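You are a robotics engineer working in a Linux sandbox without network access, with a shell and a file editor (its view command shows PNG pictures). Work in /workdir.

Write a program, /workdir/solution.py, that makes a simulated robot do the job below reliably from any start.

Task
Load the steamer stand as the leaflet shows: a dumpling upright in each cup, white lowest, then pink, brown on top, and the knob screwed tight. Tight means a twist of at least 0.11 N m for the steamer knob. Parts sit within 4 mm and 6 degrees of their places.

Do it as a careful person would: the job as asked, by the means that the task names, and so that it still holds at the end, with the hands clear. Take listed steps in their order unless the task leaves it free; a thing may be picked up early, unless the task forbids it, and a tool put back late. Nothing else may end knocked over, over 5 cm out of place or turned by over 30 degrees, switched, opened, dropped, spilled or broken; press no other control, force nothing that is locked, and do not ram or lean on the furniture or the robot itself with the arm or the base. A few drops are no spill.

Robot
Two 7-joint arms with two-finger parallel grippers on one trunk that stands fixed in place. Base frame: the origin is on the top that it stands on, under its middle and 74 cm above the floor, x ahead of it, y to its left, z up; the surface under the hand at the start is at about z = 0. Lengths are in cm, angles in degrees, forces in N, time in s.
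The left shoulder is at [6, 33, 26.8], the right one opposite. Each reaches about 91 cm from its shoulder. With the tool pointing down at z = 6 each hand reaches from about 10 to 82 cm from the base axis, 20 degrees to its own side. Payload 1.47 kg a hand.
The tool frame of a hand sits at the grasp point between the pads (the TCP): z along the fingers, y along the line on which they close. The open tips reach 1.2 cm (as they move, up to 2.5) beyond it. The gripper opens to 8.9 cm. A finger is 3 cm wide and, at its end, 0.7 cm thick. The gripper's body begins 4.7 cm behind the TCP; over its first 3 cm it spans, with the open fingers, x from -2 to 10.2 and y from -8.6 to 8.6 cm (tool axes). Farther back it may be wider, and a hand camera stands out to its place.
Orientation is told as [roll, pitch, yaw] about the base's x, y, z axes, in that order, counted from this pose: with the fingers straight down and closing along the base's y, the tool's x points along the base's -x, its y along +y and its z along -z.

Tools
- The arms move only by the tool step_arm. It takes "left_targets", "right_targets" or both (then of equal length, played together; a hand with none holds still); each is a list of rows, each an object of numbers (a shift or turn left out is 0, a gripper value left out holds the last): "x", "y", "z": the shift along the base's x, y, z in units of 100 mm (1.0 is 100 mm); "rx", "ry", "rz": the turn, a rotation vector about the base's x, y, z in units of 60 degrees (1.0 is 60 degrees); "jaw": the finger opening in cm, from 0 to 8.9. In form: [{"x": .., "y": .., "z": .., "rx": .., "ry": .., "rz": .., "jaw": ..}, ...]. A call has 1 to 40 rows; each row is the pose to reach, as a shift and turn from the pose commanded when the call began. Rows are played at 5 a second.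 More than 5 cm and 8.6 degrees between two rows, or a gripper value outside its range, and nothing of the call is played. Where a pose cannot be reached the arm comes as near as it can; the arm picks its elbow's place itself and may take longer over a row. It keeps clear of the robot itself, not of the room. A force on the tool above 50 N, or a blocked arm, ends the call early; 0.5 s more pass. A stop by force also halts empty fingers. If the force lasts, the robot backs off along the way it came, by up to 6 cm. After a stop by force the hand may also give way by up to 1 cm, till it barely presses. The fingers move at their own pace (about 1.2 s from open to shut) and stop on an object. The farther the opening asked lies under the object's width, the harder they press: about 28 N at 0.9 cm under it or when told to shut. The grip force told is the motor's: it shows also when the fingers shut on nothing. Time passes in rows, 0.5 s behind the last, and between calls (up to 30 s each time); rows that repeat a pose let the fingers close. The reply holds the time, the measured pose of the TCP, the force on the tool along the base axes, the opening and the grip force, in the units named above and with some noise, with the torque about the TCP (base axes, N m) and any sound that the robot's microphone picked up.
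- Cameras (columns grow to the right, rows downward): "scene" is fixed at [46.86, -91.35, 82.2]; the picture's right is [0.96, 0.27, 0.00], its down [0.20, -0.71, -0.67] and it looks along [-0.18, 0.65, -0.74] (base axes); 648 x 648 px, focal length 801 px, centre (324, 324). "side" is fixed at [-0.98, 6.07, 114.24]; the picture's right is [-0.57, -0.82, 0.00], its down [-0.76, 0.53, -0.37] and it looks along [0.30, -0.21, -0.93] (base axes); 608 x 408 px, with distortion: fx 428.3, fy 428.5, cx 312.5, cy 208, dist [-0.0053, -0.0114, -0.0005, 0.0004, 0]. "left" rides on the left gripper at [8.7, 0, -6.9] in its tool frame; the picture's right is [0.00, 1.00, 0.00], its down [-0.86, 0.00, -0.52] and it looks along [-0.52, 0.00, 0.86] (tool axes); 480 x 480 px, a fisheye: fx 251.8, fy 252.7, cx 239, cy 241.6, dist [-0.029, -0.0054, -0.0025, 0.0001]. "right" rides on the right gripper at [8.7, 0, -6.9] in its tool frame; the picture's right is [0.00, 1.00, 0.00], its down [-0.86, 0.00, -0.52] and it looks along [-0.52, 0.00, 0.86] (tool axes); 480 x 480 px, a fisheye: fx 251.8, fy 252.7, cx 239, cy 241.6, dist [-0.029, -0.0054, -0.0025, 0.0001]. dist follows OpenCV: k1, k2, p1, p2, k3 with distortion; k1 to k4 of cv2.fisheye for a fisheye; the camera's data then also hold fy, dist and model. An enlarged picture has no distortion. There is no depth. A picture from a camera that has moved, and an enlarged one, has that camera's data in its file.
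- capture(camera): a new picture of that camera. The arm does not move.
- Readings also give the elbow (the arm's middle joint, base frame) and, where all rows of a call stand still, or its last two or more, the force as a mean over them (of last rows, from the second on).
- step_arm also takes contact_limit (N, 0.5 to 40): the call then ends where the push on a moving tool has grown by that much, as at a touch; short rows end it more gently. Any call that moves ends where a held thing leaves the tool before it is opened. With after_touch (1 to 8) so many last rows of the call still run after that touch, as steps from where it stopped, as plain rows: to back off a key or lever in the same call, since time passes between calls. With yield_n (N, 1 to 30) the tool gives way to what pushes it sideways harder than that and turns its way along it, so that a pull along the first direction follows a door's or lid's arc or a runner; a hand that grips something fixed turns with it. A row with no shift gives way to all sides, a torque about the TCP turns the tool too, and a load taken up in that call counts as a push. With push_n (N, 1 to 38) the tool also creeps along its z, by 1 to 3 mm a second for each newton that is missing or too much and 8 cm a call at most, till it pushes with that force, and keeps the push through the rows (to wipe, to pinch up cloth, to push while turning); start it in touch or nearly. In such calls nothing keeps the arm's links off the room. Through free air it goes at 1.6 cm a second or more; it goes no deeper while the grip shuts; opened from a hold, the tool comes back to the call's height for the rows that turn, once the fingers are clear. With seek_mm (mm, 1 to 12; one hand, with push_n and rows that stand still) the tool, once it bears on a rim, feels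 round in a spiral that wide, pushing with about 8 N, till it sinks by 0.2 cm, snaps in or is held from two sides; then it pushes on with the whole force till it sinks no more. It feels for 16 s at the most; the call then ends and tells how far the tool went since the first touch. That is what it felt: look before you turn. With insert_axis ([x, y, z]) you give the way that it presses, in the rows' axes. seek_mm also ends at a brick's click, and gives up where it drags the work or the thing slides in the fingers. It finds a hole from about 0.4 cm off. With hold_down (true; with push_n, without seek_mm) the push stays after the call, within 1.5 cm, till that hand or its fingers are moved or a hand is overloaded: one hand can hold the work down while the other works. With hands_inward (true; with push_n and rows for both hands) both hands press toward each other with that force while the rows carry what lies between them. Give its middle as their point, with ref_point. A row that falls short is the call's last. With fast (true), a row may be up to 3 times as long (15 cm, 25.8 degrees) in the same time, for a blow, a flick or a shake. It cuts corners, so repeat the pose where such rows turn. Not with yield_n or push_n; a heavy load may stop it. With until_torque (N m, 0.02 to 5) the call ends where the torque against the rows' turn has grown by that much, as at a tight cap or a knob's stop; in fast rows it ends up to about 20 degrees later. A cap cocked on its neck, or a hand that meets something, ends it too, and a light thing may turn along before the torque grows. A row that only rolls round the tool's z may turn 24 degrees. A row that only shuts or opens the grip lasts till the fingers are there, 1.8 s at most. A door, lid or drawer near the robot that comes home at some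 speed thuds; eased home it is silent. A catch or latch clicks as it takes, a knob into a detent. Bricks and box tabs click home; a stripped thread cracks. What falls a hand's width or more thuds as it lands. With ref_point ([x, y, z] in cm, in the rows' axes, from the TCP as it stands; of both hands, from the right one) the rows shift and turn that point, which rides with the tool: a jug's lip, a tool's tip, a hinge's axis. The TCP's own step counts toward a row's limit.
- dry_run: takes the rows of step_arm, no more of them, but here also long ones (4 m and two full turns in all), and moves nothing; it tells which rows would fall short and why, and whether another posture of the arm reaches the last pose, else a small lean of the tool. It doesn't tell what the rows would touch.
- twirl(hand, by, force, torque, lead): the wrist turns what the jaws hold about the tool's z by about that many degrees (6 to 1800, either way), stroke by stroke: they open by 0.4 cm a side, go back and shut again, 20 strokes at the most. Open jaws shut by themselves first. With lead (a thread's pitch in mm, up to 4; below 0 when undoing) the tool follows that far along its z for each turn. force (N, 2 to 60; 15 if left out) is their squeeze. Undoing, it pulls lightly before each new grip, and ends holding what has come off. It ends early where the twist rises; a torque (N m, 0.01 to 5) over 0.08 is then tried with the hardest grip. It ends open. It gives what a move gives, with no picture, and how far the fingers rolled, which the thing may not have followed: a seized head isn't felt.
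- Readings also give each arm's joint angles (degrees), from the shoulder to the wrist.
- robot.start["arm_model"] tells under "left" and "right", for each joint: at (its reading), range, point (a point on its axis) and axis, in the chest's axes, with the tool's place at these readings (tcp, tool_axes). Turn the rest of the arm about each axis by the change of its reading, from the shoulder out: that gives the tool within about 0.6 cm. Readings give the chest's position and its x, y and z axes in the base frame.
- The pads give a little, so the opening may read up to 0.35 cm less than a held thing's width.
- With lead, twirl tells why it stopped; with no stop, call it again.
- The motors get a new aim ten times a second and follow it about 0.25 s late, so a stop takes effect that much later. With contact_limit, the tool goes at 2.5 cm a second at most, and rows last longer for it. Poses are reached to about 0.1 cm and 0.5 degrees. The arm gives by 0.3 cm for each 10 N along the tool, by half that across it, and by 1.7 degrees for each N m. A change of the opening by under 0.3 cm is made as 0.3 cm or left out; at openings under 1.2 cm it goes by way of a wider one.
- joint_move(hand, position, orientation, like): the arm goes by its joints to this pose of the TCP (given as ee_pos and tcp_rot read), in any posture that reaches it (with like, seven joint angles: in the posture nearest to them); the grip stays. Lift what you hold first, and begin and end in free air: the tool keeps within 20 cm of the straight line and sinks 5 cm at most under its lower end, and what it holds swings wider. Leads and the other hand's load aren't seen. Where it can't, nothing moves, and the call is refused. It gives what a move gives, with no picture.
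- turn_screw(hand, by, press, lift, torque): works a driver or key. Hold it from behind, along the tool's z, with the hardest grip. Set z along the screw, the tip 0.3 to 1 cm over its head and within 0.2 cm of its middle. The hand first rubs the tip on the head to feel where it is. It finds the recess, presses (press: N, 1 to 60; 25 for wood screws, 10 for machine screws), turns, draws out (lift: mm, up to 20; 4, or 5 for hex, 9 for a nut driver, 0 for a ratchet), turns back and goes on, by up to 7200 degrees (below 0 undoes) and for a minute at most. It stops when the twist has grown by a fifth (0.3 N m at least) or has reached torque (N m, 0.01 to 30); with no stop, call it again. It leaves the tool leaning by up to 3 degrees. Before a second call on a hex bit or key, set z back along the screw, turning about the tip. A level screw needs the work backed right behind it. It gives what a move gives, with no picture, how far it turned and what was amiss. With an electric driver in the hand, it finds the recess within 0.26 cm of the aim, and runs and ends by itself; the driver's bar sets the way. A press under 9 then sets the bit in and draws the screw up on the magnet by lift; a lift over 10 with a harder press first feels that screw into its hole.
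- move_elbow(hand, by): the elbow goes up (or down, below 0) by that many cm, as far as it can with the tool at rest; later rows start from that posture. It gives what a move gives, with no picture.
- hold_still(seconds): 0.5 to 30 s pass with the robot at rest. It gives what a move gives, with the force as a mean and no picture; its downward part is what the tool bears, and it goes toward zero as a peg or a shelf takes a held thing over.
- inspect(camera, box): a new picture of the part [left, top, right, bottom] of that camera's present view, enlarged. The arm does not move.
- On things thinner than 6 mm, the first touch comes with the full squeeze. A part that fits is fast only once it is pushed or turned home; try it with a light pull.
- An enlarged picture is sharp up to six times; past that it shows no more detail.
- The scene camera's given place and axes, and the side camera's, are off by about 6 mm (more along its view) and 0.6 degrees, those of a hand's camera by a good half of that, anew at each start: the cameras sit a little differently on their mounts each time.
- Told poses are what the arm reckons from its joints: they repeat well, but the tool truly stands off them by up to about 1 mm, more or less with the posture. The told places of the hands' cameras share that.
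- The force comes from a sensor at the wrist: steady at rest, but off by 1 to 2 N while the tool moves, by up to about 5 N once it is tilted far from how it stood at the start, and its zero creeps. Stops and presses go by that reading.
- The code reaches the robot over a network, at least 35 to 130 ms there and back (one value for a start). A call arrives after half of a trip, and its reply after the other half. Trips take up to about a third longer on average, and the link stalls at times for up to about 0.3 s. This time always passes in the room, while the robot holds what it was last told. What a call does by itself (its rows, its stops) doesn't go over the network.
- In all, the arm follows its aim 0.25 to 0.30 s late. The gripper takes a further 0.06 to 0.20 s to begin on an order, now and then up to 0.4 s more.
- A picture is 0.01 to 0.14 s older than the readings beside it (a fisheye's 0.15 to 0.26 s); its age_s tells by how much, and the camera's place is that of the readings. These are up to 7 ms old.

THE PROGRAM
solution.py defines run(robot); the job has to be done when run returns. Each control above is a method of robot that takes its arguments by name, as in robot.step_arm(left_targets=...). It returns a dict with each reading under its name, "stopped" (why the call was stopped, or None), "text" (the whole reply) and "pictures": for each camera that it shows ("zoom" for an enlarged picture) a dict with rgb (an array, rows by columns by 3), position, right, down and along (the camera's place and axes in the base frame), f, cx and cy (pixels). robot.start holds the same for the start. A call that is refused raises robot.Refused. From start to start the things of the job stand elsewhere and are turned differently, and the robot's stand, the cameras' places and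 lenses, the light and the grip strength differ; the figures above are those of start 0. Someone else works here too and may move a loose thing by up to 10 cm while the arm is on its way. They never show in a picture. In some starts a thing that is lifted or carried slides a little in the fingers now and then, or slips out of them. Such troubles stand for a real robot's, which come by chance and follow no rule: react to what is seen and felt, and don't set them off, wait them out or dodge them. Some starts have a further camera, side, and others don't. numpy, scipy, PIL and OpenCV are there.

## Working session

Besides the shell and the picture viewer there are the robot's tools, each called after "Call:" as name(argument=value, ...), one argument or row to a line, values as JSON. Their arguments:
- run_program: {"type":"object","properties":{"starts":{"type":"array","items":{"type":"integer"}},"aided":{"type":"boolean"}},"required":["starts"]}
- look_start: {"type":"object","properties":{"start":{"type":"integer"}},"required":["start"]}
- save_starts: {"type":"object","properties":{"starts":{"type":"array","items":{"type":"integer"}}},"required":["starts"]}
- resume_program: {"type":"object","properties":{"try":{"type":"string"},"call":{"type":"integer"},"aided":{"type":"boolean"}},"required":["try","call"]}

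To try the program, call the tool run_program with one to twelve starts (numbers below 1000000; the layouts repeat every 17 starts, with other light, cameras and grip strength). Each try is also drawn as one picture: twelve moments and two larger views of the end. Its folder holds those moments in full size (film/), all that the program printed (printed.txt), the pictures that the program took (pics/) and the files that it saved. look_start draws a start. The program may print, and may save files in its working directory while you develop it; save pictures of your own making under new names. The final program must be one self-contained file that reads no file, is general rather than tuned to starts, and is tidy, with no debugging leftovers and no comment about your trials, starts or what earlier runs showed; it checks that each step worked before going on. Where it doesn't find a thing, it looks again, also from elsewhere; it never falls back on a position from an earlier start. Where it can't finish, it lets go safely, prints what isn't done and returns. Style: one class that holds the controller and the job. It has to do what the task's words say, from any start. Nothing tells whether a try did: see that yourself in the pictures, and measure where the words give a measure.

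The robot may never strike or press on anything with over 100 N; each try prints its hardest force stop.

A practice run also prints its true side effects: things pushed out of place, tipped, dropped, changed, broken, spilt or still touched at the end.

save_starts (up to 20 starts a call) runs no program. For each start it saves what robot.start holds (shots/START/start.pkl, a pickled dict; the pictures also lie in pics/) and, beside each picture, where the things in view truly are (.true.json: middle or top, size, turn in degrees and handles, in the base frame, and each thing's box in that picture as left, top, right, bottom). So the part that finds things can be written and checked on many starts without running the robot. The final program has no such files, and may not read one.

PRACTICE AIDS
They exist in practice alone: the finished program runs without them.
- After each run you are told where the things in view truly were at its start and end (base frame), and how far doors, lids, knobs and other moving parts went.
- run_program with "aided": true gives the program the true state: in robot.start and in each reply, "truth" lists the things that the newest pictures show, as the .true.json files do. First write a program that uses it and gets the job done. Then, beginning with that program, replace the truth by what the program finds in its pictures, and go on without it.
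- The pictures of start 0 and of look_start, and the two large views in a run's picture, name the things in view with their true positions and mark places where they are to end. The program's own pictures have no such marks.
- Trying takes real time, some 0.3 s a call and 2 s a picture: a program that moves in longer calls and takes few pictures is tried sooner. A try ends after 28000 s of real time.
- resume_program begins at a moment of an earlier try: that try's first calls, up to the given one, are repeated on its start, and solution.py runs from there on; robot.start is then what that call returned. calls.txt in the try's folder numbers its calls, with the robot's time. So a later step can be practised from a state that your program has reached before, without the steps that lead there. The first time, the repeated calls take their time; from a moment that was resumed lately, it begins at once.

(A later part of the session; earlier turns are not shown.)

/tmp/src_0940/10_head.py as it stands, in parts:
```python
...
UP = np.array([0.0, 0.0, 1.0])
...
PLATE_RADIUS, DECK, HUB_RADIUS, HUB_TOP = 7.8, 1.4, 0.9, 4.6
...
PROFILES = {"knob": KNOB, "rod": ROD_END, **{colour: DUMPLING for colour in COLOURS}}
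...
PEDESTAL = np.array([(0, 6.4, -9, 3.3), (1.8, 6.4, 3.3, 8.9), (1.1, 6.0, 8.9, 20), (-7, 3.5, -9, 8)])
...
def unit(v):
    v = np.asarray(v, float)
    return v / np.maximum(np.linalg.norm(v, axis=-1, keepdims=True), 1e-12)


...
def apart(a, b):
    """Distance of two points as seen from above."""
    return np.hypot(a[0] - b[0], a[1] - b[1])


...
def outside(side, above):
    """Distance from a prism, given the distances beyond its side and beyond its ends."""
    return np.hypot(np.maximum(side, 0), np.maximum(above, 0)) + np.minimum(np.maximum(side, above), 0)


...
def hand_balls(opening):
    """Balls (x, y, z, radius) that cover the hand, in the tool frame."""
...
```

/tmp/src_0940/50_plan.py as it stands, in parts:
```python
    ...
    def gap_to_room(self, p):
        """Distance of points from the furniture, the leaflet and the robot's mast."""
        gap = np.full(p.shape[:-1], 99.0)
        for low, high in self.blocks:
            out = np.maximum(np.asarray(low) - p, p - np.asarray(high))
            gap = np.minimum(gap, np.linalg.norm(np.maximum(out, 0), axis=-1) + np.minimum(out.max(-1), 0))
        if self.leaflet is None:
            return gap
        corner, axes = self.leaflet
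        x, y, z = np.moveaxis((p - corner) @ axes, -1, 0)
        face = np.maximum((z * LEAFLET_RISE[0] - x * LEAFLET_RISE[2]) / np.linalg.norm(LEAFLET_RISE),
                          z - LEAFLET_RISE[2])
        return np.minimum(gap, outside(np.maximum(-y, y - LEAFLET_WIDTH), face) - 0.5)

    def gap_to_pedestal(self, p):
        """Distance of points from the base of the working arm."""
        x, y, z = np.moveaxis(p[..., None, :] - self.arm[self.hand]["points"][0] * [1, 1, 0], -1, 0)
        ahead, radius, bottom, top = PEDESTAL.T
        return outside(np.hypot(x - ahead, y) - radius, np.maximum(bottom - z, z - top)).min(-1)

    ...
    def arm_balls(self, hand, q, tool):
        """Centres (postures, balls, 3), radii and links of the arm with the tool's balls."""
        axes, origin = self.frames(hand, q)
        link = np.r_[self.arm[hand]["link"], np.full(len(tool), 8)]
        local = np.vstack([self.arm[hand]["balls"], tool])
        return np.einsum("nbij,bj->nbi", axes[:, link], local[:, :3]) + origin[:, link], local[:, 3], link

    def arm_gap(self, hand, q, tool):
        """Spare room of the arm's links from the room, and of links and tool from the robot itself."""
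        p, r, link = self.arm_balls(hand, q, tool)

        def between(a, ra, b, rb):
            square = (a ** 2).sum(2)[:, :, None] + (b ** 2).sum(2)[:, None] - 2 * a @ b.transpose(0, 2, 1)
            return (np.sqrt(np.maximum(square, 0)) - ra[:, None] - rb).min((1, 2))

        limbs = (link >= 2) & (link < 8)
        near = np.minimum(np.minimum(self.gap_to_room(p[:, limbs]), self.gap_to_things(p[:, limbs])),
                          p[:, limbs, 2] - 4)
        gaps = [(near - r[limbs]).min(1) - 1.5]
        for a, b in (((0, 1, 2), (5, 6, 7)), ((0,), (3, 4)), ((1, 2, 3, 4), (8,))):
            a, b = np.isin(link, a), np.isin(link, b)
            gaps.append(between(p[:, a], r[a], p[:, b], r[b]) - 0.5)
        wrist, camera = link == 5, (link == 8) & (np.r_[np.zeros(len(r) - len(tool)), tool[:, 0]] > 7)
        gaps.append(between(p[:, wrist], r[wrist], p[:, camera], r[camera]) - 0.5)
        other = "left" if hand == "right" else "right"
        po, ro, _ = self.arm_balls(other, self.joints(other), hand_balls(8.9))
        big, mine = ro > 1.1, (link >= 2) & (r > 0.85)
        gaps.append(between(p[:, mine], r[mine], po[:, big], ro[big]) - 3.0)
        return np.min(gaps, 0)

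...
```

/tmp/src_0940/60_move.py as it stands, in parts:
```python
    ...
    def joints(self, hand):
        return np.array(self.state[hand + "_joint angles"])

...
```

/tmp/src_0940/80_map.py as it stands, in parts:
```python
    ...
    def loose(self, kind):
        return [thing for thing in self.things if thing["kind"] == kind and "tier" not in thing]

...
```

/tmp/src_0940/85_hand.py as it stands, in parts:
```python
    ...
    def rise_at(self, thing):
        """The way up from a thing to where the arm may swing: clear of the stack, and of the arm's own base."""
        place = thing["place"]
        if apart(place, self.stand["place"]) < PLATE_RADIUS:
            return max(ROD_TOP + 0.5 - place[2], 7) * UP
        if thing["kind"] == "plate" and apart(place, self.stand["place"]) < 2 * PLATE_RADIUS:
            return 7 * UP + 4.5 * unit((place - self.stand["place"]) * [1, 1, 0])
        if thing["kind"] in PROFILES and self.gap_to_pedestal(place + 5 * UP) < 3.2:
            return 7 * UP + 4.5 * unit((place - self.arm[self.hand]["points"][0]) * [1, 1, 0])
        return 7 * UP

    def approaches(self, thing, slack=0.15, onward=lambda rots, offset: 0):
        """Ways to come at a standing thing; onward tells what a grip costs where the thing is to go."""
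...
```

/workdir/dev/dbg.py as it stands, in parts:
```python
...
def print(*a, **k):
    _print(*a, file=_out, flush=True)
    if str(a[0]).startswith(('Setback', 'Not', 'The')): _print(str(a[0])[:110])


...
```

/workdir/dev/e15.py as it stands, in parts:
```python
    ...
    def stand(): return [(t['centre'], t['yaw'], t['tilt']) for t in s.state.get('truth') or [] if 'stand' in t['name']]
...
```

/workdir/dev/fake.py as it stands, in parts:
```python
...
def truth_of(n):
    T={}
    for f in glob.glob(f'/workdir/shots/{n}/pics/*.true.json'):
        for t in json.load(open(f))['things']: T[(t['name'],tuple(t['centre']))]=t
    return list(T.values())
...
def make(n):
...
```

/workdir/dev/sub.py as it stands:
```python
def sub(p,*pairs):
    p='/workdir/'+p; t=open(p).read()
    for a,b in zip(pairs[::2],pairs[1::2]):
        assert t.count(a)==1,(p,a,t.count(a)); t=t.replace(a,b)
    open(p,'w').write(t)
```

Call:
run_program(
  starts=[51,52,53,54,55,56,57,58,59,60],
)

```text
start 51: the program ran to its end; ended at 937 s after 706 calls; force stops 0; side effects: none; picture: runs/047_start51/film.png
truly, at the start (base frame, cm): steamer stand middle [13.7, -10.9, 8.1], turned 18.0 degrees; steamer plate middle [18.6, 13.0, 2.3], turned -64.0 degrees; white dumpling middle [12.8, -22.5, 1.6], turned 114.0 degrees; white dumpling middle [55.4, -48.2, 1.6], turned 118.0 degrees; white dumpling middle [30.7, -56.9, 1.6], turned -24.0 degrees; white dumpling middle [37.8, -35.9, 2.0], turned -145.0 degrees; steamer plate middle [47.7, 16.5, 2.3], turned -70.0 degrees; pink dumpling middle [49.7, -17.5, 1.6], turned 71.0 degrees; pink dumpling middle [27.0, -29.3, 1.6], turned -90.0 degrees; pink dumpling middle [43.8, -22.8, 1.6], turned 77.0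 degrees; pink dumpling middle [37.4, -21.6, 1.6], turned -112.0 degrees; steamer plate middle [45.5, -2.2, 2.3], turned -50.0 degrees; brown dumpling middle [29.0, -40.1, 2.0], turned -43.0 degrees; brown dumpling middle [47.2, -44.2, 2.0], turned -29.0 degrees; brown dumpling middle [33.9, -46.2, 2.0], turned -96.0 degrees; brown dumpling middle [19.7, -48.8, 1.6], turned -107.0 degrees
truly, at the end (base frame, cm): steamer stand middle [13.8, -10.7, 8.1], turned 14.0 degrees; steamer plate middle [13.8, -10.7, 3.5], turned 11.0 degrees; white dumpling middle [13.0, -6.0, 3.1], turned 91.0 degrees; white dumpling middle [18.4, -9.6, 3.1], turned -150.0 degrees; white dumpling middle [14.5, -15.3, 3.1], turned -91.0 degrees; white dumpling middle [9.4, -11.7, 3.1], turned -77.0 degrees; steamer plate middle [13.8, -10.6, 12.7], turned 11.0 degrees; pink dumpling middle [9.2, -11.5, 7.7], turned 112.0 degrees; pink dumpling middle [14.8, -15.1, 7.7], turned -7.0 degrees; pink dumpling middle [12.7, -6.2, 7.7], turned 120.0 degrees; pink dumpling middle [18.4, -9.7, 7.7], turned -91.0 degrees; steamer plate middle [13.8, -10.7, 8.1], turned -169.0 degrees; brown dumpling middle [12.8, -5.8, 12.3], turned 49.0 degrees; brown dumpling middle [18.4, -9.7, 12.3], turned 9.0 degrees; brown dumpling middle [14.6, -15.3, 12.3], turned -12.0 degrees; brown dumpling middle [9.1, -11.6, 12.3], turned -42.0 degrees
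Setback: the white dumpling is not where it was.
The steamer stand is loaded, and its knob is tightened to 0.25 N m.

start 52: the program ran to its end; ended at 922 s after 736 calls; force stops 0; side effects: none; picture: runs/047_start52/film.png
truly, at the start (base frame, cm): steamer stand middle [21.4, -33.4, 8.1], turned -54.0 degrees; steamer plate middle [12.9, -11.7, 2.3], turned 3.0 degrees; white dumpling middle [17.9, -46.3, 1.6], turned -122.0 degrees; white dumpling middle [7.7, -63.2, 1.6], turned 178.0 degrees; white dumpling middle [57.4, -63.2, 1.6], turned -162.0 degrees; white dumpling middle [28.9, -60.3, 2.0], turned -9.0 degrees; steamer plate middle [42.9, -2.3, 2.3], turned -88.0 degrees; pink dumpling middle [35.3, -60.6, 2.0], turned -102.0 degrees; pink dumpling middle [41.0, -55.5, 2.0], turned -163.0 degrees; pink dumpling middle [27.3, -75.5, 1.6], turned 75.0 degrees; pink dumpling middle [28.5, -65.9, 2.0], turned -58.0 degrees; steamer plate middle [41.8, -27.8, 2.3], turned -87.0 degrees; brown dumpling middle [63.8, -68.4, 1.6], turned 27.0 degrees; brown dumpling middle [38.8, -44.3, 1.6], turned 160.0 degrees; brown dumpling middle [11.8, -54.0, 1.6], turned -171.0 degrees; brown dumpling middle [41.1, -69.9, 2.0], turned -176.0 degrees
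truly, at the end (base frame, cm): steamer stand middle [26.4, -42.0, 8.1], turned -56.0 degrees; steamer plate middle [26.4, -42.0, 8.1], turned -152.0 degrees; white dumpling middle [30.5, -39.8, 3.1], turned -111.0 degrees; white dumpling middle [24.1, -37.9, 3.1], turned -57.0 degrees; white dumpling middle [22.3, -44.1, 3.1], turned -107.0 degrees; white dumpling middle [28.7, -46.0, 3.1], turned 34.0 degrees; steamer plate middle [26.3, -42.0, 12.7], turned -62.0 degrees; pink dumpling middle [28.5, -46.0, 7.7], turned -68.0 degrees; pink dumpling middle [22.2, -44.2, 7.7], turned 35.0 degrees; pink dumpling middle [24.1, -38.0, 7.7], turned 38.0 degrees; pink dumpling middle [30.4, -39.7, 7.7], turned -68.0 degrees; steamer plate middle [26.4, -42.0, 3.5], turned -152.0 degrees; brown dumpling middle [28.4, -46.0, 12.3], turned -177.0 degrees; brown dumpling middle [30.5, -39.7, 12.3], turned 148.0 degrees; brown dumpling middle [24.1, -37.9, 12.3], turned -143.0 degrees; brown dumpling middle [22.3, -44.1, 12.3], turned 85.0 degrees
Setback: the stand is not where it was.
The steamer stand is loaded, and its knob is tightened to 0.24 N m.

start 53: the program ran to its end; ended at 945 s after 691 calls; force stops 0; side effects: none; picture: runs/047_start53/film.png
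truly, at the start (base frame, cm): steamer stand middle [19.5, -10.3, 8.1], turned -56.0 degrees; steamer plate middle [20.3, 11.7, 2.3], turned 172.0 degrees; white dumpling middle [47.3, -15.8, 1.6], turned -60.0 degrees; white dumpling middle [27.6, -37.1, 2.0], turned 50.0 degrees; white dumpling middle [38.1, -26.5, 1.6], turned -162.0 degrees; white dumpling middle [43.5, -48.1, 2.0], turned 128.0 degrees; steamer plate middle [46.2, 16.7, 2.3], turned -81.0 degrees; pink dumpling middle [46.0, -25.5, 1.6], turned -49.0 degrees; pink dumpling middle [33.1, -50.4, 2.0], turned 63.0 degrees; pink dumpling middle [15.5, -24.6, 1.6], turned -152.0 degrees; pink dumpling middle [34.9, -34.1, 2.0], turned 103.0 degrees; steamer plate middle [41.6, -1.7, 2.3], turned -17.0 degrees; brown dumpling middle [28.5, -24.1, 1.6], turned -161.0 degrees; brown dumpling middle [56.7, -56.2, 1.6], turned 116.0 degrees; brown dumpling middle [15.9, -50.4, 1.6], turned -128.0 degrees; brown dumpling middle [40.3, -55.0, 1.6], turned 25.0 degrees
truly, at the end (base frame, cm): steamer stand middle [19.5, -10.1, 8.1], turned -70.0 degrees; steamer plate middle [19.5, -10.2, 3.5], turned 166.0 degrees; white dumpling middle [18.3, -14.5, 3.1], turned -141.0 degrees; white dumpling middle [14.8, -9.0, 3.1], turned 148.0 degrees; white dumpling middle [20.7, -5.7, 3.1], turned -145.0 degrees; white dumpling middle [24.0, -11.3, 3.1], turned 100.0 degrees; steamer plate middle [19.5, -10.1, 12.7], turned -13.0 degrees; pink dumpling middle [14.9, -9.3, 7.7], turned -20.0 degrees; pink dumpling middle [18.4, -14.7, 7.7], turned -58.0 degrees; pink dumpling middle [24.1, -11.2, 7.7], turned -130.0 degrees; pink dumpling middle [20.5, -5.6, 7.7], turned -146.0 degrees; steamer plate middle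 [19.5, -10.1, 8.1], turned -103.0 degrees; brown dumpling middle [20.6, -5.5, 12.3], turned -144.0 degrees; brown dumpling middle [23.9, -11.2, 12.3], turned 68.0 degrees; brown dumpling middle [14.8, -9.0, 12.3], turned -42.0 degrees; brown dumpling middle [18.4, -14.7, 12.3], turned -35.0 degrees
The steamer stand is loaded, and its knob is tightened to 0.29 N m.

start 54: the program ran to its end; ended at 850 s after 690 calls; force stops 0; side effects: none; picture: runs/047_start54/film.png
truly, at the start (base frame, cm): steamer stand middle [17.6, -17.1, 8.1], turned -37.0 degrees; steamer plate middle [21.3, 7.2, 2.3], turned 93.0 degrees; white dumpling middle [25.7, -31.4, 1.6], turned 140.0 degrees; white dumpling middle [46.3, -29.9, 1.6], turned -114.0 degrees; white dumpling middle [32.7, -59.0, 2.0], turned -65.0 degrees; white dumpling middle [15.5, -33.3, 1.6], turned 136.0 degrees; steamer plate middle [45.8, 6.9, 2.3], turned -99.0 degrees; pink dumpling middle [57.1, -56.7, 1.6], turned -52.0 degrees; pink dumpling middle [16.3, -42.7, 1.6], turned 58.0 degrees; pink dumpling middle [36.9, -65.4, 1.6], turned -114.0 degrees; pink dumpling middle [32.2, -35.4, 1.6], turned 41.0 degrees; steamer plate middle [42.8, -13.1, 2.3], turned -55.0 degrees; brown dumpling middle [13.5, -50.4, 1.6], turned 64.0 degrees; brown dumpling middle [41.1, -58.1, 2.0], turned 38.0 degrees; brown dumpling middle [39.7, -31.2, 1.6], turned 25.0 degrees; brown dumpling middle [17.9, -60.8, 1.6], turned 160.0 degrees
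truly, at the end (base frame, cm): steamer stand middle [17.5, -16.7, 8.1], turned -44.0 degrees; steamer plate middle [17.5, -16.7, 3.5], turned 98.0 degrees; white dumpling middle [22.1, -16.1, 3.1], turned 166.0 degrees; white dumpling middle [12.6, -17.4, 3.1], turned -46.0 degrees; white dumpling middle [17.9, -21.3, 3.1], turned -147.0 degrees; white dumpling middle [16.7, -12.1, 3.1], turned 156.0 degrees; steamer plate middle [17.5, -16.7, 12.7], turned 8.0 degrees; pink dumpling middle [18.1, -21.3, 7.7], turned -170.0 degrees; pink dumpling middle [16.8, -11.9, 7.7], turned 145.0 degrees; pink dumpling middle [12.8, -17.4, 7.7], turned -95.0 degrees; pink dumpling middle [22.0, -16.1, 7.7], turned 103.0 degrees; steamer plate middle [17.4, -16.7, 8.1], turned -82.0 degrees; brown dumpling middle [17.8, -21.4, 12.3], turned 140.0 degrees; brown dumpling middle [16.8, -12.0, 12.3], turned 42.0 degrees; brown dumpling middle [12.7, -17.3, 12.3], turned 82.0 degrees; brown dumpling middle [21.9, -16.1, 12.3], turned -164.0 degrees
The steamer stand is loaded, and its knob is tightened to 0.24 N m.

start 55: the program ran to its end; ended at 939 s after 724 calls; force stops 0; side effects: none; picture: runs/047_start55/film.png
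truly, at the start (base frame, cm): steamer stand middle [14.7, -15.1, 8.1], turned 65.0 degrees; steamer plate middle [16.9, 4.0, 2.3], turned -7.0 degrees; white dumpling middle [16.8, -37.4, 1.6], turned 137.0 degrees; white dumpling middle [8.0, -63.5, 1.6], turned 72.0 degrees; white dumpling middle [52.5, -58.1, 1.6], turned -82.0 degrees; white dumpling middle [32.6, -27.0, 1.6], turned 12.0 degrees; steamer plate middle [52.1, 8.3, 2.3], turned -89.0 degrees; pink dumpling middle [54.0, -65.5, 1.6], turned -81.0 degrees; pink dumpling middle [23.4, -27.8, 1.6], turned -59.0 degrees; pink dumpling middle [39.5, -31.4, 1.6], turned -73.0 degrees; pink dumpling middle [28.2, -20.0, 1.6], turned 9.0 degrees; steamer plate middle [43.7, -12.2, 2.3], turned -55.0 degrees; brown dumpling middle [58.6, -54.5, 1.6], turned 94.0 degrees; brown dumpling middle [41.4, -49.6, 2.0], turned -160.0 degrees; brown dumpling middle [30.9, -65.6, 1.6], turned 34.0 degrees; brown dumpling middle [39.5, -56.8, 2.0], turned 86.0 degrees
truly, at the end (base frame, cm): steamer stand middle [14.5, -15.5, 8.1], turned 58.0 degrees; steamer plate middle [14.5, -15.6, 3.5], turned 22.0 degrees; white dumpling middle [10.2, -17.4, 3.1], turned -46.0 degrees; white dumpling middle [16.2, -20.0, 3.1], turned -91.0 degrees; white dumpling middle [18.8, -13.8, 3.1], turned 143.0 degrees; white dumpling middle [12.8, -11.1, 3.1], turned 121.0 degrees; steamer plate middle [14.6, -15.6, 12.7], turned 23.0 degrees; pink dumpling middle [16.2, -19.8, 7.7], turned -142.0 degrees; pink dumpling middle [12.8, -11.3, 7.7], turned -19.0 degrees; pink dumpling middle [10.2, -17.3, 7.7], turned 61.0 degrees; pink dumpling middle [18.9, -13.9, 7.7], turned 33.0 degrees; steamer plate middle [14.6, -15.6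, 8.1], turned -69.0 degrees; brown dumpling middle [18.7, -13.7, 12.3], turned -168.0 degrees; brown dumpling middle [12.7, -11.1, 12.3], turned -62.0 degrees; brown dumpling middle [16.2, -19.9, 12.3], turned 3.0 degrees; brown dumpling middle [10.1, -17.4, 12.3], turned -151.0 degrees
Setback: the hand was stopped: stopped in row 7 (right hand): the held thing left the tool; the commanded pose is now the measured one.
The steamer stand is loaded, and its knob is tightened to 0.28 N m.

start 56: the program ran to its end; ended at 940 s after 741 calls; force stops 0; side effects: none; picture: runs/047_start56/film.png
truly, at the start (base frame, cm): steamer stand middle [14.3, -14.3, 8.1], turned -95.0 degrees; steamer plate middle [21.0, 10.1, 2.3], turned -69.0 degrees; white dumpling middle [16.6, -44.6, 1.6], turned -122.0 degrees; white dumpling middle [46.5, -26.8, 1.6], turned 49.0 degrees; white dumpling middle [37.9, -22.1, 1.6], turned -176.0 degrees; white dumpling middle [38.2, -43.0, 2.0], turned 131.0 degrees; steamer plate middle [45.8, 15.7, 2.3], turned -79.0 degrees; pink dumpling middle [38.4, -56.8, 1.6], turned -126.0 degrees; pink dumpling middle [19.7, -26.7, 1.6], turned -91.0 degrees; pink dumpling middle [39.7, -36.5, 2.0], turned -14.0 degrees; pink dumpling middle [29.7, -19.5, 1.6], turned 129.0 degrees; steamer plate middle [44.1, -3.7, 2.3], turned -43.0 degrees; brown dumpling middle [30.8, -37.0, 2.0], turned -135.0 degrees; brown dumpling middle [29.8, -56.0, 1.6], turned -161.0 degrees; brown dumpling middle [27.7, -25.5, 1.6], turned -93.0 degrees; brown dumpling middle [55.2, -43.0, 1.6], turned 42.0 degrees
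truly, at the end (base frame, cm): steamer stand middle [14.5, -14.4, 8.1], turned -101.0 degrees; steamer plate middle [14.4, -14.4, 3.5], turned -66.0 degrees; white dumpling middle [10.1, -16.4, 3.1], turned 128.0 degrees; white dumpling middle [18.6, -12.4, 3.1], turned -140.0 degrees; white dumpling middle [16.3, -18.5, 3.1], turned -173.0 degrees; steamer plate middle [14.5, -14.4, 12.7], turned 116.0 degrees; pink dumpling middle [18.7, -12.4, 7.7], turned -162.0 degrees; pink dumpling middle [12.4, -10.1, 7.7], turned -33.0 degrees; pink dumpling middle [16.4, -18.6, 7.7], turned -83.0 degrees; pink dumpling middle [10.2, -16.4, 7.7], turned -111.0 degrees; steamer plate middle [14.5, -14.4, 8.1], turned 25.0 degrees; brown dumpling middle [16.7, -18.4, 12.3], turned -145.0 degrees; brown dumpling middle [18.6, -12.2, 12.3], turned 162.0 degrees; brown dumpling middle [10.1, -16.5, 12.3], turned -43.0 degrees; brown dumpling middle [12.2, -10.2, 12.3], turned 121.0 degrees; steamer knob middle [14.5, -14.4, 16.3], turned -158.0 degrees
Setback: the white dumpling is not where it was.
The steamer stand is loaded, and its knob is tightened to 0.26 N m.

start 57: the program ran to its end; ended at 711 s after 481 calls; force stops 0; side effects: none; picture: runs/047_start57/film.png
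truly, at the start (base frame, cm): steamer stand middle [21.1, -15.1, 8.1], turned -140.0 degrees; steamer plate middle [22.9, 15.3, 2.3], turned -76.0 degrees; white dumpling middle [12.1, -41.9, 1.6], turned 85.0 degrees; white dumpling middle [48.8, -30.0, 1.6], turned 132.0 degrees; white dumpling middle [37.0, -20.1, 1.6], turned 162.0 degrees; white dumpling middle [32.6, -38.7, 2.0], turned -119.0 degrees; steamer plate middle [50.3, 16.6, 2.3], turned -83.0 degrees; pink dumpling middle [38.9, -38.8, 2.0], turned -173.0 degrees; pink dumpling middle [25.0, -41.1, 2.0], turned -166.0 degrees; pink dumpling middle [40.5, -27.5, 1.6], turned -32.0 degrees; pink dumpling middle [55.5, -52.8, 1.6], turned 128.0 degrees; steamer plate middle [42.1, -4.4, 2.3], turned 6.0 degrees; brown dumpling middle [8.1, -16.6, 1.6], turned 77.0 degrees; brown dumpling middle [39.9, -56.2, 1.6], turned -173.0 degrees; brown dumpling middle [61.8, -46.2, 1.6], turned 85.0 degrees; brown dumpling middle [44.6, -50.9, 2.0], turned 163.0 degrees
truly, at the end (base frame, cm): steamer stand middle [21.1, -15.2, 8.1], turned -140.0 degrees; steamer plate middle [13.6, 17.9, 2.3], turned -79.0 degrees; white dumpling middle [25.8, -15.2, 3.1], turned -130.0 degrees; white dumpling middle [21.1, -10.3, 3.1], turned -145.0 degrees; white dumpling middle [16.5, -14.9, 3.1], turned -41.0 degrees; steamer plate middle [21.1, -15.2, 8.1], turned 180.0 degrees; pink dumpling middle [21.0, -10.7, 7.7], turned -150.0 degrees; pink dumpling middle [25.8, -15.3, 7.7], turned -139.0 degrees; pink dumpling middle [21.2, -19.7, 7.7], turned -118.0 degrees; pink dumpling middle [16.5, -15.1, 7.7], turned -173.0 degrees; steamer plate middle [21.1, -15.2, 3.5], turned 90.0 degrees; brown dumpling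 middle [8.1, -16.6, 1.6], turned 77.0 degrees; brown dumpling middle [39.9, -56.2, 1.6], turned -173.0 degrees; brown dumpling middle [61.8, -46.2, 1.6], turned 85.0 degrees; brown dumpling middle [44.6, -50.9, 2.0], turned 163.0 degrees; steamer knob middle [48.1, -23.1, 1.3], turned -29.0 degrees
Setback: the plate is not where it was.
Setback: the hand has no way to the plate.
Setback: the hand has no way to the plate.
Setback: the hand has no way to the plate.
Setback: the hand has no way to the plate.
Setback: the hand has no way to the plate.
Setback: the hand has no way to the plate.
Setback: the hand has no way to the plate.
Not done: plate 3, the brown dumplings, the knob.

start 58: the program ran to its end; ended at 870 s after 690 calls; force stops 0; side effects: none; picture: runs/047_start58/film.png
truly, at the start (base frame, cm): steamer stand middle [21.6, -29.6, 8.1], turned 129.0 degrees; steamer plate middle [22.0, -8.8, 2.3], turned -7.0 degrees; white dumpling middle [7.1, -50.1, 1.6], turned -145.0 degrees; white dumpling middle [48.4, -65.9, 2.0], turned 61.0 degrees; white dumpling middle [35.0, -38.3, 1.6], turned -150.0 degrees; white dumpling middle [39.0, -75.4, 1.6], turned -54.0 degrees; steamer plate middle [49.5, -2.8, 2.3], turned -81.0 degrees; pink dumpling middle [34.8, -44.9, 1.6], turned 67.0 degrees; pink dumpling middle [52.5, -60.0, 1.6], turned -69.0 degrees; pink dumpling middle [46.8, -38.9, 1.6], turned -89.0 degrees; pink dumpling middle [13.8, -63.4, 1.6], turned 35.0 degrees; steamer plate middle [44.7, -22.9, 2.3], turned -54.0 degrees; brown dumpling middle [11.7, -72.1, 1.6], turned -121.0 degrees; brown dumpling middle [48.2, -54.2, 2.0], turned 23.0 degrees; brown dumpling middle [43.0, -53.8, 2.0], turned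 -99.0 degrees; brown dumpling middle [56.2, -67.5, 1.6], turned -9.0 degrees
truly, at the end (base frame, cm): steamer stand middle [23.2, -28.7, 8.1], turned 123.0 degrees; steamer plate middle [23.2, -28.7, 3.5], turned -36.0 degrees; white dumpling middle [20.5, -32.5, 3.1], turned -68.0 degrees; white dumpling middle [25.9, -25.0, 3.1], turned -94.0 degrees; white dumpling middle [26.9, -31.4, 3.1], turned -130.0 degrees; steamer plate middle [23.2, -28.7, 12.7], turned -36.0 degrees; pink dumpling middle [26.8, -31.5, 7.7], turned 53.0 degrees; pink dumpling middle [20.4, -32.3, 7.7], turned 61.0 degrees; pink dumpling middle [26.0, -25.1, 7.7], turned -35.0 degrees; steamer plate middle [23.2, -28.7, 8.1], turned -128.0 degrees; brown dumpling middle [20.5, -32.4, 12.3], turned 64.0 degrees; brown dumpling middle [19.3, -26.0, 12.3], turned 131.0 degrees; brown dumpling middle [25.9, -24.9, 12.3], turned -94.0 degrees; brown dumpling middle [27.0, -31.4, 12.3], turned 111.0 degrees; steamer knob middle [23.2, -28.7, 16.3], turned 93.0 degrees; orange sambar tin middle [27.5, 9.8, 2.0], turned -90.0 degrees
The steamer stand is loaded, and its knob is tightened to 0.27 N m.

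start 59: the program ran to its end; ended at 877 s after 698 calls; force stops 0; side effects: none; picture: runs/047_start59/film.png
truly, at the start (base frame, cm): steamer stand middle [29.1, -31.2, 8.1], turned -89.0 degrees; steamer plate middle [15.4, -12.7, 2.3], turned 179.0 degrees; white dumpling middle [27.6, -43.8, 1.6], turned -121.0 degrees; white dumpling middle [42.3, -37.3, 1.6], turned -171.0 degrees; white dumpling middle [48.1, -61.5, 2.0], turned 103.0 degrees; white dumpling middle [9.8, -60.6, 1.6], turned 60.0 degrees; steamer plate middle [48.8, -3.2, 2.3], turned -77.0 degrees; pink dumpling middle [48.6, -55.3, 2.0], turned 98.0 degrees; pink dumpling middle [27.4, -76.7, 1.6], turned 108.0 degrees; pink dumpling middle [19.1, -46.1, 1.6], turned 6.0 degrees; pink dumpling middle [7.7, -50.3, 1.6], turned -73.0 degrees; steamer plate middle [45.5, -22.2, 2.3], turned -50.0 degrees; brown dumpling middle [28.7, -62.4, 2.0], turned 165.0 degrees; brown dumpling middle [56.0, -62.0, 1.6], turned 57.0 degrees; brown dumpling middle [34.6, -59.0, 2.0], turned -22.0 degrees; brown dumpling middle [48.6, -37.5, 1.6], turned -111.0 degrees
truly, at the end (base frame, cm): steamer stand middle [29.0, -31.3, 8.1], turned -101.0 degrees; steamer plate middle [29.0, -31.3, 8.1], turned 123.0 degrees; white dumpling middle [31.5, -35.2, 3.1], turned -115.0 degrees; white dumpling middle [32.9, -28.9, 3.1], turned -146.0 degrees; white dumpling middle [25.1, -34.0, 3.1], turned 47.0 degrees; white dumpling middle [26.4, -27.5, 3.1], turned -164.0 degrees; steamer plate middle [29.1, -31.4, 12.7], turned -58.0 degrees; pink dumpling middle [26.5, -27.4, 7.7], turned -143.0 degrees; pink dumpling middle [25.0, -33.8, 7.7], turned -43.0 degrees; pink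 dumpling middle [31.6, -35.4, 7.7], turned 38.0 degrees; pink dumpling middle [33.2, -28.8, 7.7], turned -2.0 degrees; steamer plate middle [29.0, -31.3, 3.5], turned -147.0 degrees; brown dumpling middle [25.1, -33.8, 12.3], turned -151.0 degrees; brown dumpling middle [31.5, -35.3, 12.3], turned 102.0 degrees; brown dumpling middle [26.5, -27.5, 12.3], turned -13.0 degrees; brown dumpling middle [33.1, -28.8, 12.3], turned -49.0 degrees
The steamer stand is loaded, and its knob is tightened to 0.29 N m.

start 60: the program ran to its end; ended at 902 s after 676 calls; force stops 0; side effects: none; picture: runs/047_start60/film.png
truly, at the start (base frame, cm): steamer stand middle [23.6, -27.2, 8.1], turned -63.0 degrees; steamer plate middle [17.3, -6.3, 2.3], turned 87.0 degrees; white dumpling middle [44.9, -60.9, 2.0], turned -32.0 degrees; white dumpling middle [40.7, -70.8, 2.0], turned -102.0 degrees; white dumpling middle [31.0, -46.3, 1.6], turned -5.0 degrees; white dumpling middle [42.1, -38.2, 1.6], turned -44.0 degrees; steamer plate middle [47.7, -3.5, 2.3], turned -70.0 degrees; pink dumpling middle [10.4, -42.1, 1.6], turned -33.0 degrees; pink dumpling middle [49.7, -41.6, 1.6], turned 153.0 degrees; pink dumpling middle [58.3, -63.7, 1.6], turned 179.0 degrees; pink dumpling middle [26.0, -70.2, 2.0], turned 139.0 degrees; steamer plate middle [45.5, -22.2, 2.3], turned -50.0 degrees; brown dumpling middle [31.6, -40.7, 1.6], turned 179.0 degrees; brown dumpling middle [32.5, -58.9, 2.0], turned 115.0 degrees; brown dumpling middle [38.4, -62.1, 2.0], turned 128.0 degrees; brown dumpling middle [34.2, -75.9, 1.6], turned 163.0 degrees
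truly, at the end (base frame, cm): steamer stand middle [23.5, -27.0, 8.1], turned -75.0 degrees; steamer plate middle [23.4, -27.0, 3.5], turned 153.0 degrees; white dumpling middle [27.5, -29.1, 3.1], turned -3.0 degrees; white dumpling middle [25.5, -22.9, 3.1], turned -91.0 degrees; white dumpling middle [19.3, -24.8, 3.1], turned 148.0 degrees; white dumpling middle [21.3, -31.2, 3.1], turned -61.0 degrees; steamer plate middle [23.5, -26.9, 12.7], turned -27.0 degrees; pink dumpling middle [27.7, -29.2, 7.7], turned 3.0 degrees; pink dumpling middle [25.4, -22.8, 7.7], turned -126.0 degrees; pink dumpling middle [21.4, -31.2, 7.7], turned -105.0 degrees; pink dumpling middle [19.3, -24.8, 7.7], turned 69.0 degrees; steamer plate middle [23.4, -27.0, 8.1], turned -118.0 degrees; brown dumpling middle [25.7, -22.8, 12.3], turned -134.0 degrees; brown dumpling middle [19.4, -24.7, 12.3], turned 161.0 degrees; brown dumpling middle [21.3, -31.1, 12.3], turned 144.0 degrees; brown dumpling middle [27.6, -29.0, 12.3], turned 90.0 degrees
The steamer stand is loaded, and its knob is tightened to 0.24 N m.
```

View /workdir/runs/047_start57/film.png

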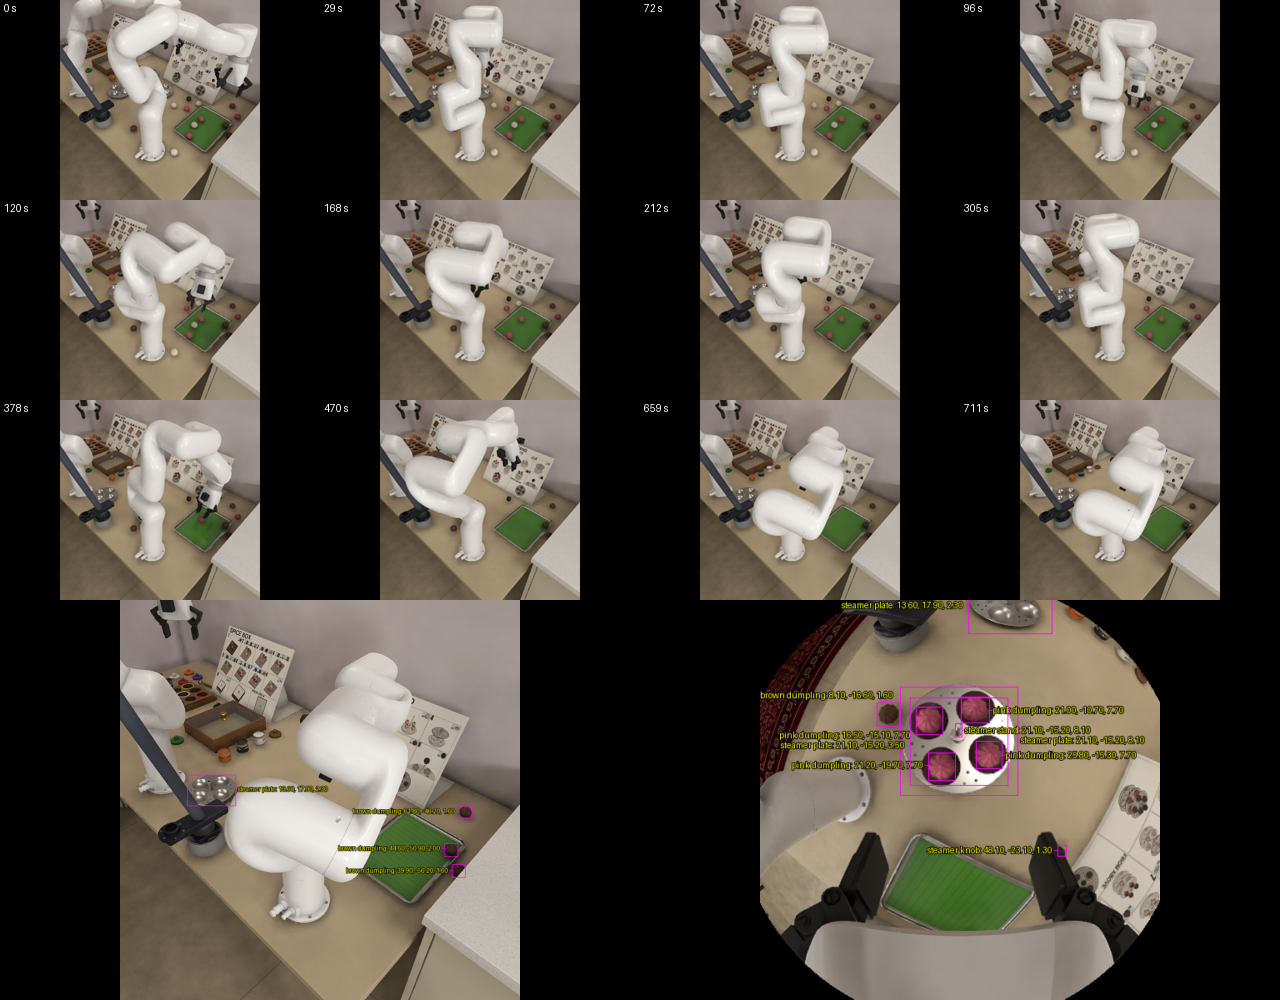

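```bash
cd /workdir; cp solution.py /workdir/dev/final_v1.py; cat dev/fake.py; ls runs/047_start57/film | head -20; ls runs/047_start57/pics | tail -12; df -h /workdir | tail -1
```

```text
exec(open('dev/t9.py').read().split("if __name__")[0]); import json
np.set_printoptions(precision=0)
def truth_of(n):
    T={}
    for f in glob.glob(f'/workdir/shots/{n}/pics/*.true.json'):
        for t in json.load(open(f))['things']: T[(t['name'],tuple(t['centre']))]=t
    return list(T.values())
KNOBS={0:(44,-17),1:(48,-46),2:(56,-45),3:(51,-36),4:(37,-38),5:(65,-42),6:(48,-23),7:(26,-43),8:(18,-32),9:(42,-45),10:(38,-22),12:(43,-37),11:(27.6,-40.7)}
class Fake(Steamer):
    jm=0; V=False; worst=0; deg=0
    def put(s,h,q):
        p,R=s.tool_at(h,np.array(q)); s.state[h+'_joint angles']=np.array(q); s.state[h+'_ee_pos']=p[0]; s.state[h+'_tcp_rot']=Rotation.from_matrix(R[0]@TOOL_DOWN).as_euler('xyz',degrees=True)
    def call(s,name,**a):
        if name=='joint_move': s.deg+=abs(s.joints(a['hand'])-a['like']).max(); s.put(a['hand'],a['like']); s.jm+=1
        if name=='step_arm':
            r=a['right_targets'][-1]
            if 'jaw' in r: s.state['right_opening']=max(r['jaw'],1.8)
            d=np.array([r.get(k,0) for k in 'xyz'])*10
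            if 'contact_limit' in a and s.held and s.held['kind']=='plate' and d[2]<-2: d[2]+=0.3
            if 'contact_limit' in a and s.held and s.held['kind']=='knob' and s.pose('right')[0][2]>14: d[2]+=0.4
            if d.any():
                tr,ok=s.follow('right',s.joints('right'),d,int(np.linalg.norm(d)/2)+1); s.put('right',tr[0,-1])
                if not ok[0] or s.joint_room('right',tr[0]).min()<-4: print('      glide trouble',tr[0,-1])
        s.state['stopped']=None
        return dict(stopped=None)
    def enlarge(s,*a): return 1
    def capture(s): return 1
    def measure(s,*a,**k): return True
    def gripping(s,k): return True
    def measure_rod(s): return s.stand['place']
    def measure_held(s,view=None):
        t,(p,R)=s.held,s.pose('right'); t['place'],t['rot']=p+R@t['in_hand'][0],R@t['in_hand'][1]; return True
    def hover(s,ways):
        j=s.jm; t=time.process_time(); w=Steamer.hover(s,ways)
        if s.V or w['cost']>(7 if s.held is None else 5) or s.jm-j>6 or w['q'][5]<0: print('     ','put ' if s.held else 'pick',s.pose('right')[0],'tilt %.0f'%tilt_of(w['rot']@TOOL_DOWN),'cost %.1f'%w['cost'],w['q'],'moves',s.jm-j,'%.1fs'%(time.process_time()-t))
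        return w
    def put_down(s):
        t=s.held; a=t['place']; Steamer.put_down(s); print('      carried off',t['kind'],a,t['place'])
    def route(s,*a):
        c=Steamer.route(s,*a)
        if c is None: print('      no route',a[1],a[2],a[4])
        return c
def make(n):
    d=pickle.load(open(f'shots/{n}/start.pkl','rb')); s=Fake(types.SimpleNamespace(start=d,Refused=KeyError)); sh=SHIFT[n]
    s.put('left',PARKED); s.put('right',[0,-10,0,110,0,80,0.])
    s.things=[dict(kind=t['name'].replace('steamer ','').replace(' dumpling',''),place=np.array([*t['centre'][:2],t['foot_top_z'][0]]),rot=turn(2,t['yaw'])) for t in truth_of(n)]
    if n in KNOBS: s.things.append(dict(kind='knob',place=np.r_[KNOBS[n],0.],rot=np.eye(3)))
    s.stand=[t for t in s.things if t['kind']=='stand'][0]; s.stand['tier']=-1
    s.leaflet=np.array([54.8,-35.5+sh-(2 if n in(1,4) else 0),0]),np.eye(3); s.tray=np.array([36.5,-42.5+sh,0]),np.eye(3)
    s.blocks=MAST+[((73.3,-300,0),(200,300,200)),((11,-300,0),(200,-59.9+sh,16.9)),((47.3,-300,44),(200,-63+sh,200))]; s.fence_off()
    if os.path.exists(f'dev/world{n}.pkl'): s.__dict__.update(pickle.load(open(f'dev/world{n}.pkl','rb')))
    return s
if __name__=='__main__':
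  for n in map(int,sys.argv[1:]):
    s=make(n); t0=time.process_time(); print(n,len(s.things),flush=True)
    try:
        for c in COLOURS:
            s.carry_off(); s.make_room(); s.carry_off(); s.add_plate()
            for cup in range(4):
                if s.loose(c): s.add_dumpling(c,cup)
        if s.loose('knob'):
            s.add_knob(); k=s.stack()[-1] if 0 else [t for t in s.stack() if t['kind']=='knob'][0]; W=s.stroking(k); print('   stroking',len(W),['%.1f'%w['cost'] for w in sorted(W,key=lambda w:w['cost'])[:1]]); s.hover(W)
    except Setback as e: print('   SETBACK',e,c,cup if s.plates else '',s.held and s.held['kind'],[t['place'] for t in s.loose(c)])
    print('   moves',s.jm,'deg %.0f'%s.deg,'cpu %.0f'%(time.process_time()-t0),flush=True)
00_0s.png
01_29s.png
02_72s.png
03_96s.png
04_120s.png
05_168s.png
06_212s.png
07_305s.png
08_378s.png
09_470s.png
10_659s.png
11_711s.png
513_right.json
513_right.png
515_right.json
515_right.png
517_right.json
517_right.png
521_zoom.json
521_zoom.png
524_zoom.json
524_zoom.png
528_zoom.json
528_zoom.png
/dev/vda        252G  3.8G   78G   5% /
```

```bash
cd /workdir; cat > dev/t26.py <<'E'
exec(open('/workdir/dev/fake.py').read().split("if __name__=='__main__'")[0])
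kind=sys.argv[1]; n=int(sys.argv[2]); s=make(n); s.things=[s.stand]; s.stand['place']=np.array([200.,0,0]); s.tray=None
P=np.array([t['centre'][:2] for m in range(17) if SHIFT[m]==SHIFT[n] for t in truth_of(m) if ('plate' if kind=='plate' else 'dumpling') in t['name']])
print('border',s.border); R=7.8 if kind=='plate' else 1.8
ys=np.arange(28,-30,-2) if kind=='plate' else np.arange(0,-62,-2)+SHIFT[n]
print('  ',''.join('%3d'%y if y%4==0 else ' ' for y in ys))
for x in range(70,-1,-2):
    row=''
    for y in ys:
        p=np.array([x,y,0.])
        if np.linalg.norm(P-p[:2],axis=1).min()>10.5 or min(apart(p,(6,33))-6.4,apart(p,(6,-33))-6.4,apart(p,(0,0))-5.5,s.gap_to_room(p[None]+UP)[0]+(9 if y>0 else 0.5))<R: row+='  '; continue
        t=dict(kind=kind,place=p,rot=np.eye(3)); s.things=[s.stand,t]
        c=[sl for sl in (0.15,-0.35) if s.approaches(t,sl)] if not s.approaches(t,0.15) else [0.15]
        row+=' '+('#' if not c else '.' if c[0]>0 else 'o')
    if row.strip(): print('%2d'%x,row,flush=True)
E
(python dev/t26.py plate 6 > /tmp/a.txt &  python dev/t26.py white 6 > /tmp/b.txt; wait); cat /tmp/a.txt /tmp/b.txt
```

```text
border 24.900000000001516
    28  24  20  16  12   8   4   0  -4  -8 -12 -16 -20 -24 -28
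60        . . . . . .                                        
58      # . . . . . . .                                      
56      # . . . . . . . .                                    
54    # # . . . . . . . .     .                              
52    # # . . . . . . . . . . .                              
50    # # . . . . . . . . . . .                              
48    # # . . . . . . . . . . .                              
46    # # . . . . . . . . . . . . . . . . . . .              
44    # # . . . . . . . . . . . . . . . . . . .              
42    # # . . . . . . . . . . . . . . . . . . .              
40      # . . . . . . . . . . . . . . . . . . .              
38        . . . . . . . . . . . . . . . . . . .              
36            . . . .     . . . . . . . . . .                
34                          . . . . . . . .                  
32          . . . . . . .     . . . . .                      
30        . . . . . . . . .                                  
28      # . . . . . . . . . .                                
26      # . . . . . . . . . . .                              
24      # . . . . . . . . . . .                              
22      # . . . . . . . . . . . .                            
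20      # . . . . . . . . . . . .                            
18      # # . . . . . . . . . .                              
16        # # . . . . . . . . .                              
14          # # . . . . . . .                                
12          # # . . . . . .                                  
10            # . . . .                                      
border 24.900000000001516
     0  -4  -8 -12 -16 -20 -24 -28 -32 -36 -40 -44 -48 -52 -56 -60
70                                          # o . . . . .        
68                                          o . . . . . . .      
66                                          . . . . . . . . . #  
64                                          . . . . . . . . . o  
62                                          . . . . . . . . . o  
60                                          . . . . . . . . . o  
58                                          . . . . . . . . . o  
56                                          . . . . . . . . . o  
54                                          . . . . . . . . . o  
52          . . . . . . . . . . . . . . . . . . . . . . . . . o  
50        . . . . . . . . . . . . . . . . . . . . . . . . . . o  
48        . . . . . . . . . . . . . . . . . . . . . . . . . . o  
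46        . . . . . . . . . . . . . . . . . . . . . . . . . . o  
44        . . . . . . . . . . . . . . . . . . . . . . . . . . o  
42          . . . . . . . . . . . . . . . . . . . . . . . . . o  
40            . . . . . . . . . . . . . . . . . . . . . . . . o  
38            . . . . . . . . . . . . . . . . . . . . . . . . o  
36            . . . . . . . . . . . . . . . . . . . . . . . . o  
34            . . . . . . . . . . . . . . . . . . . . . . . . o  
32            . . . . . . . . . . . . . . . . . . . . . . . . o  
30            . . . . . . . . . . . . . . . . . . . . . . . . o  
28          . . . . . . . . . . . . . . . . . . . . . . . . . o  
26          . . . . . . . . . . . . . . . . . . . . . . . . . o  
24          . . . . . . . . . . . . . . . . . . . . . . . . . o  
22            . . . . . . . . . . . . . . . . . . . . . . . . o  
20            . . . . . . . . . . . . . . . . . . . . . . . . o  
18              . . . . . . . . . . . . . . . . . . . . . . . #  
16            . . . . . . . . . . . . . . . . . . . . . . . . #  
14          . . . . . . . . . . . #     # . . . . . . . . . . #  
12          . . . . . . . . . .             . . . . . . . . o #  
10          . . . . . . . . .                 . . . . . . . . .  
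 8          . . . . . . . . .                 . . . . . . . .    
 6          . . . . . . . . .                 . . . . . .        
 4          . . . . . . . . .                 . . . .            
 2            . . . . . . . .                 . .                
 0            . . . . . . .                                      
```

```bash
cd /workdir; python - <<'E'
exec(open('dev/sub.py').read())
sub('src/50_plan.py','''        po, ro, _ = self.arm_balls(other, self.joints(other), hand_balls(8.9))
        big, mine = ro > 1.1, (link >= 2) & (r > 0.85)
        gaps.append(between(p[:, mine], r[mine], po[:, big], ro[big]) - 3.0)
''','''        po, ro, theirs = self.arm_balls(other, self.joints(other), hand_balls(8.9))
        big, mine = ro > 1.1, (link >= 2) & (r > 0.85)
        gaps.append(between(p[:, mine], r[mine], po[:, big], (ro + 3.0 * (theirs > 0))[big]))
''','''        if self.leaflet is None:
            return gap
''','''        if self.leaflet is None:
            return gap
        # Where a plate has come to lie over the border, nobody else's things are.
        for plate in self.loose("plate") if self.border is not None else []:
            if plate is not self.held and plate["place"][1] + PLATE_RADIUS > self.border:
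                gap = np.maximum(gap, PLATE_RADIUS - np.linalg.norm((p - plate["place"])[..., :2], axis=-1))
''','''        """Distance of points from the base of the working arm."""
        x, y, z = np.moveaxis(p[..., None, :] - self.arm[self.hand]["points"][0] * [1, 1, 0], -1, 0)
        ahead, radius, bottom, top = PEDESTAL.T
        return outside(np.hypot(x - ahead, y) - radius''','''        """Distance of points from the base of the nearer arm."""
        x, y, z = np.moveaxis(self.from_pedestal(p)[..., None, :], -1, 0)
        ahead, radius, bottom, top = PEDESTAL.T
        return outside(np.hypot(x - ahead, y) - radius''','''    def gap_to_pedestal(''','''    def from_pedestal(self, p):
        """Points as counted from the foot of the nearer arm."""
        left, right = (self.arm[hand]["points"][0] * [1, 1, 0] for hand in ("left", "right"))
        return p - np.where(p[..., 1:2] > 0, left, right)

    def gap_to_pedestal(''')
sub('src/85_hand.py','''        if thing["kind"] in PROFILES and self.gap_to_pedestal(place + 5 * UP) < 3.2:
            return 7 * UP + 4.5 * unit((place - self.arm[self.hand]["points"][0]) * [1, 1, 0])
''','''        near, aside = (PLATE_RADIUS + 0.8, 3.0) if thing["kind"] == "plate" else (3.2, 4.5)
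        if self.gap_to_pedestal(place + 5 * UP) < near:
            return 7 * UP + aside * unit(self.from_pedestal(place) * [1, 1, 0])
''')
E
(python dev/t26.py plate 6 > /tmp/a.txt &  python dev/t26.py plate 7 > /tmp/b.txt; wait); cat /tmp/a.txt /tmp/b.txt | grep "#\|o\|24  20"
```

```text
border 24.900000000001516
    28  24  20  16  12   8   4   0  -4  -8 -12 -16 -20 -24 -28
border 5.700000000001242
    28  24  20  16  12   8   4   0  -4  -8 -12 -16 -20 -24 -28
```

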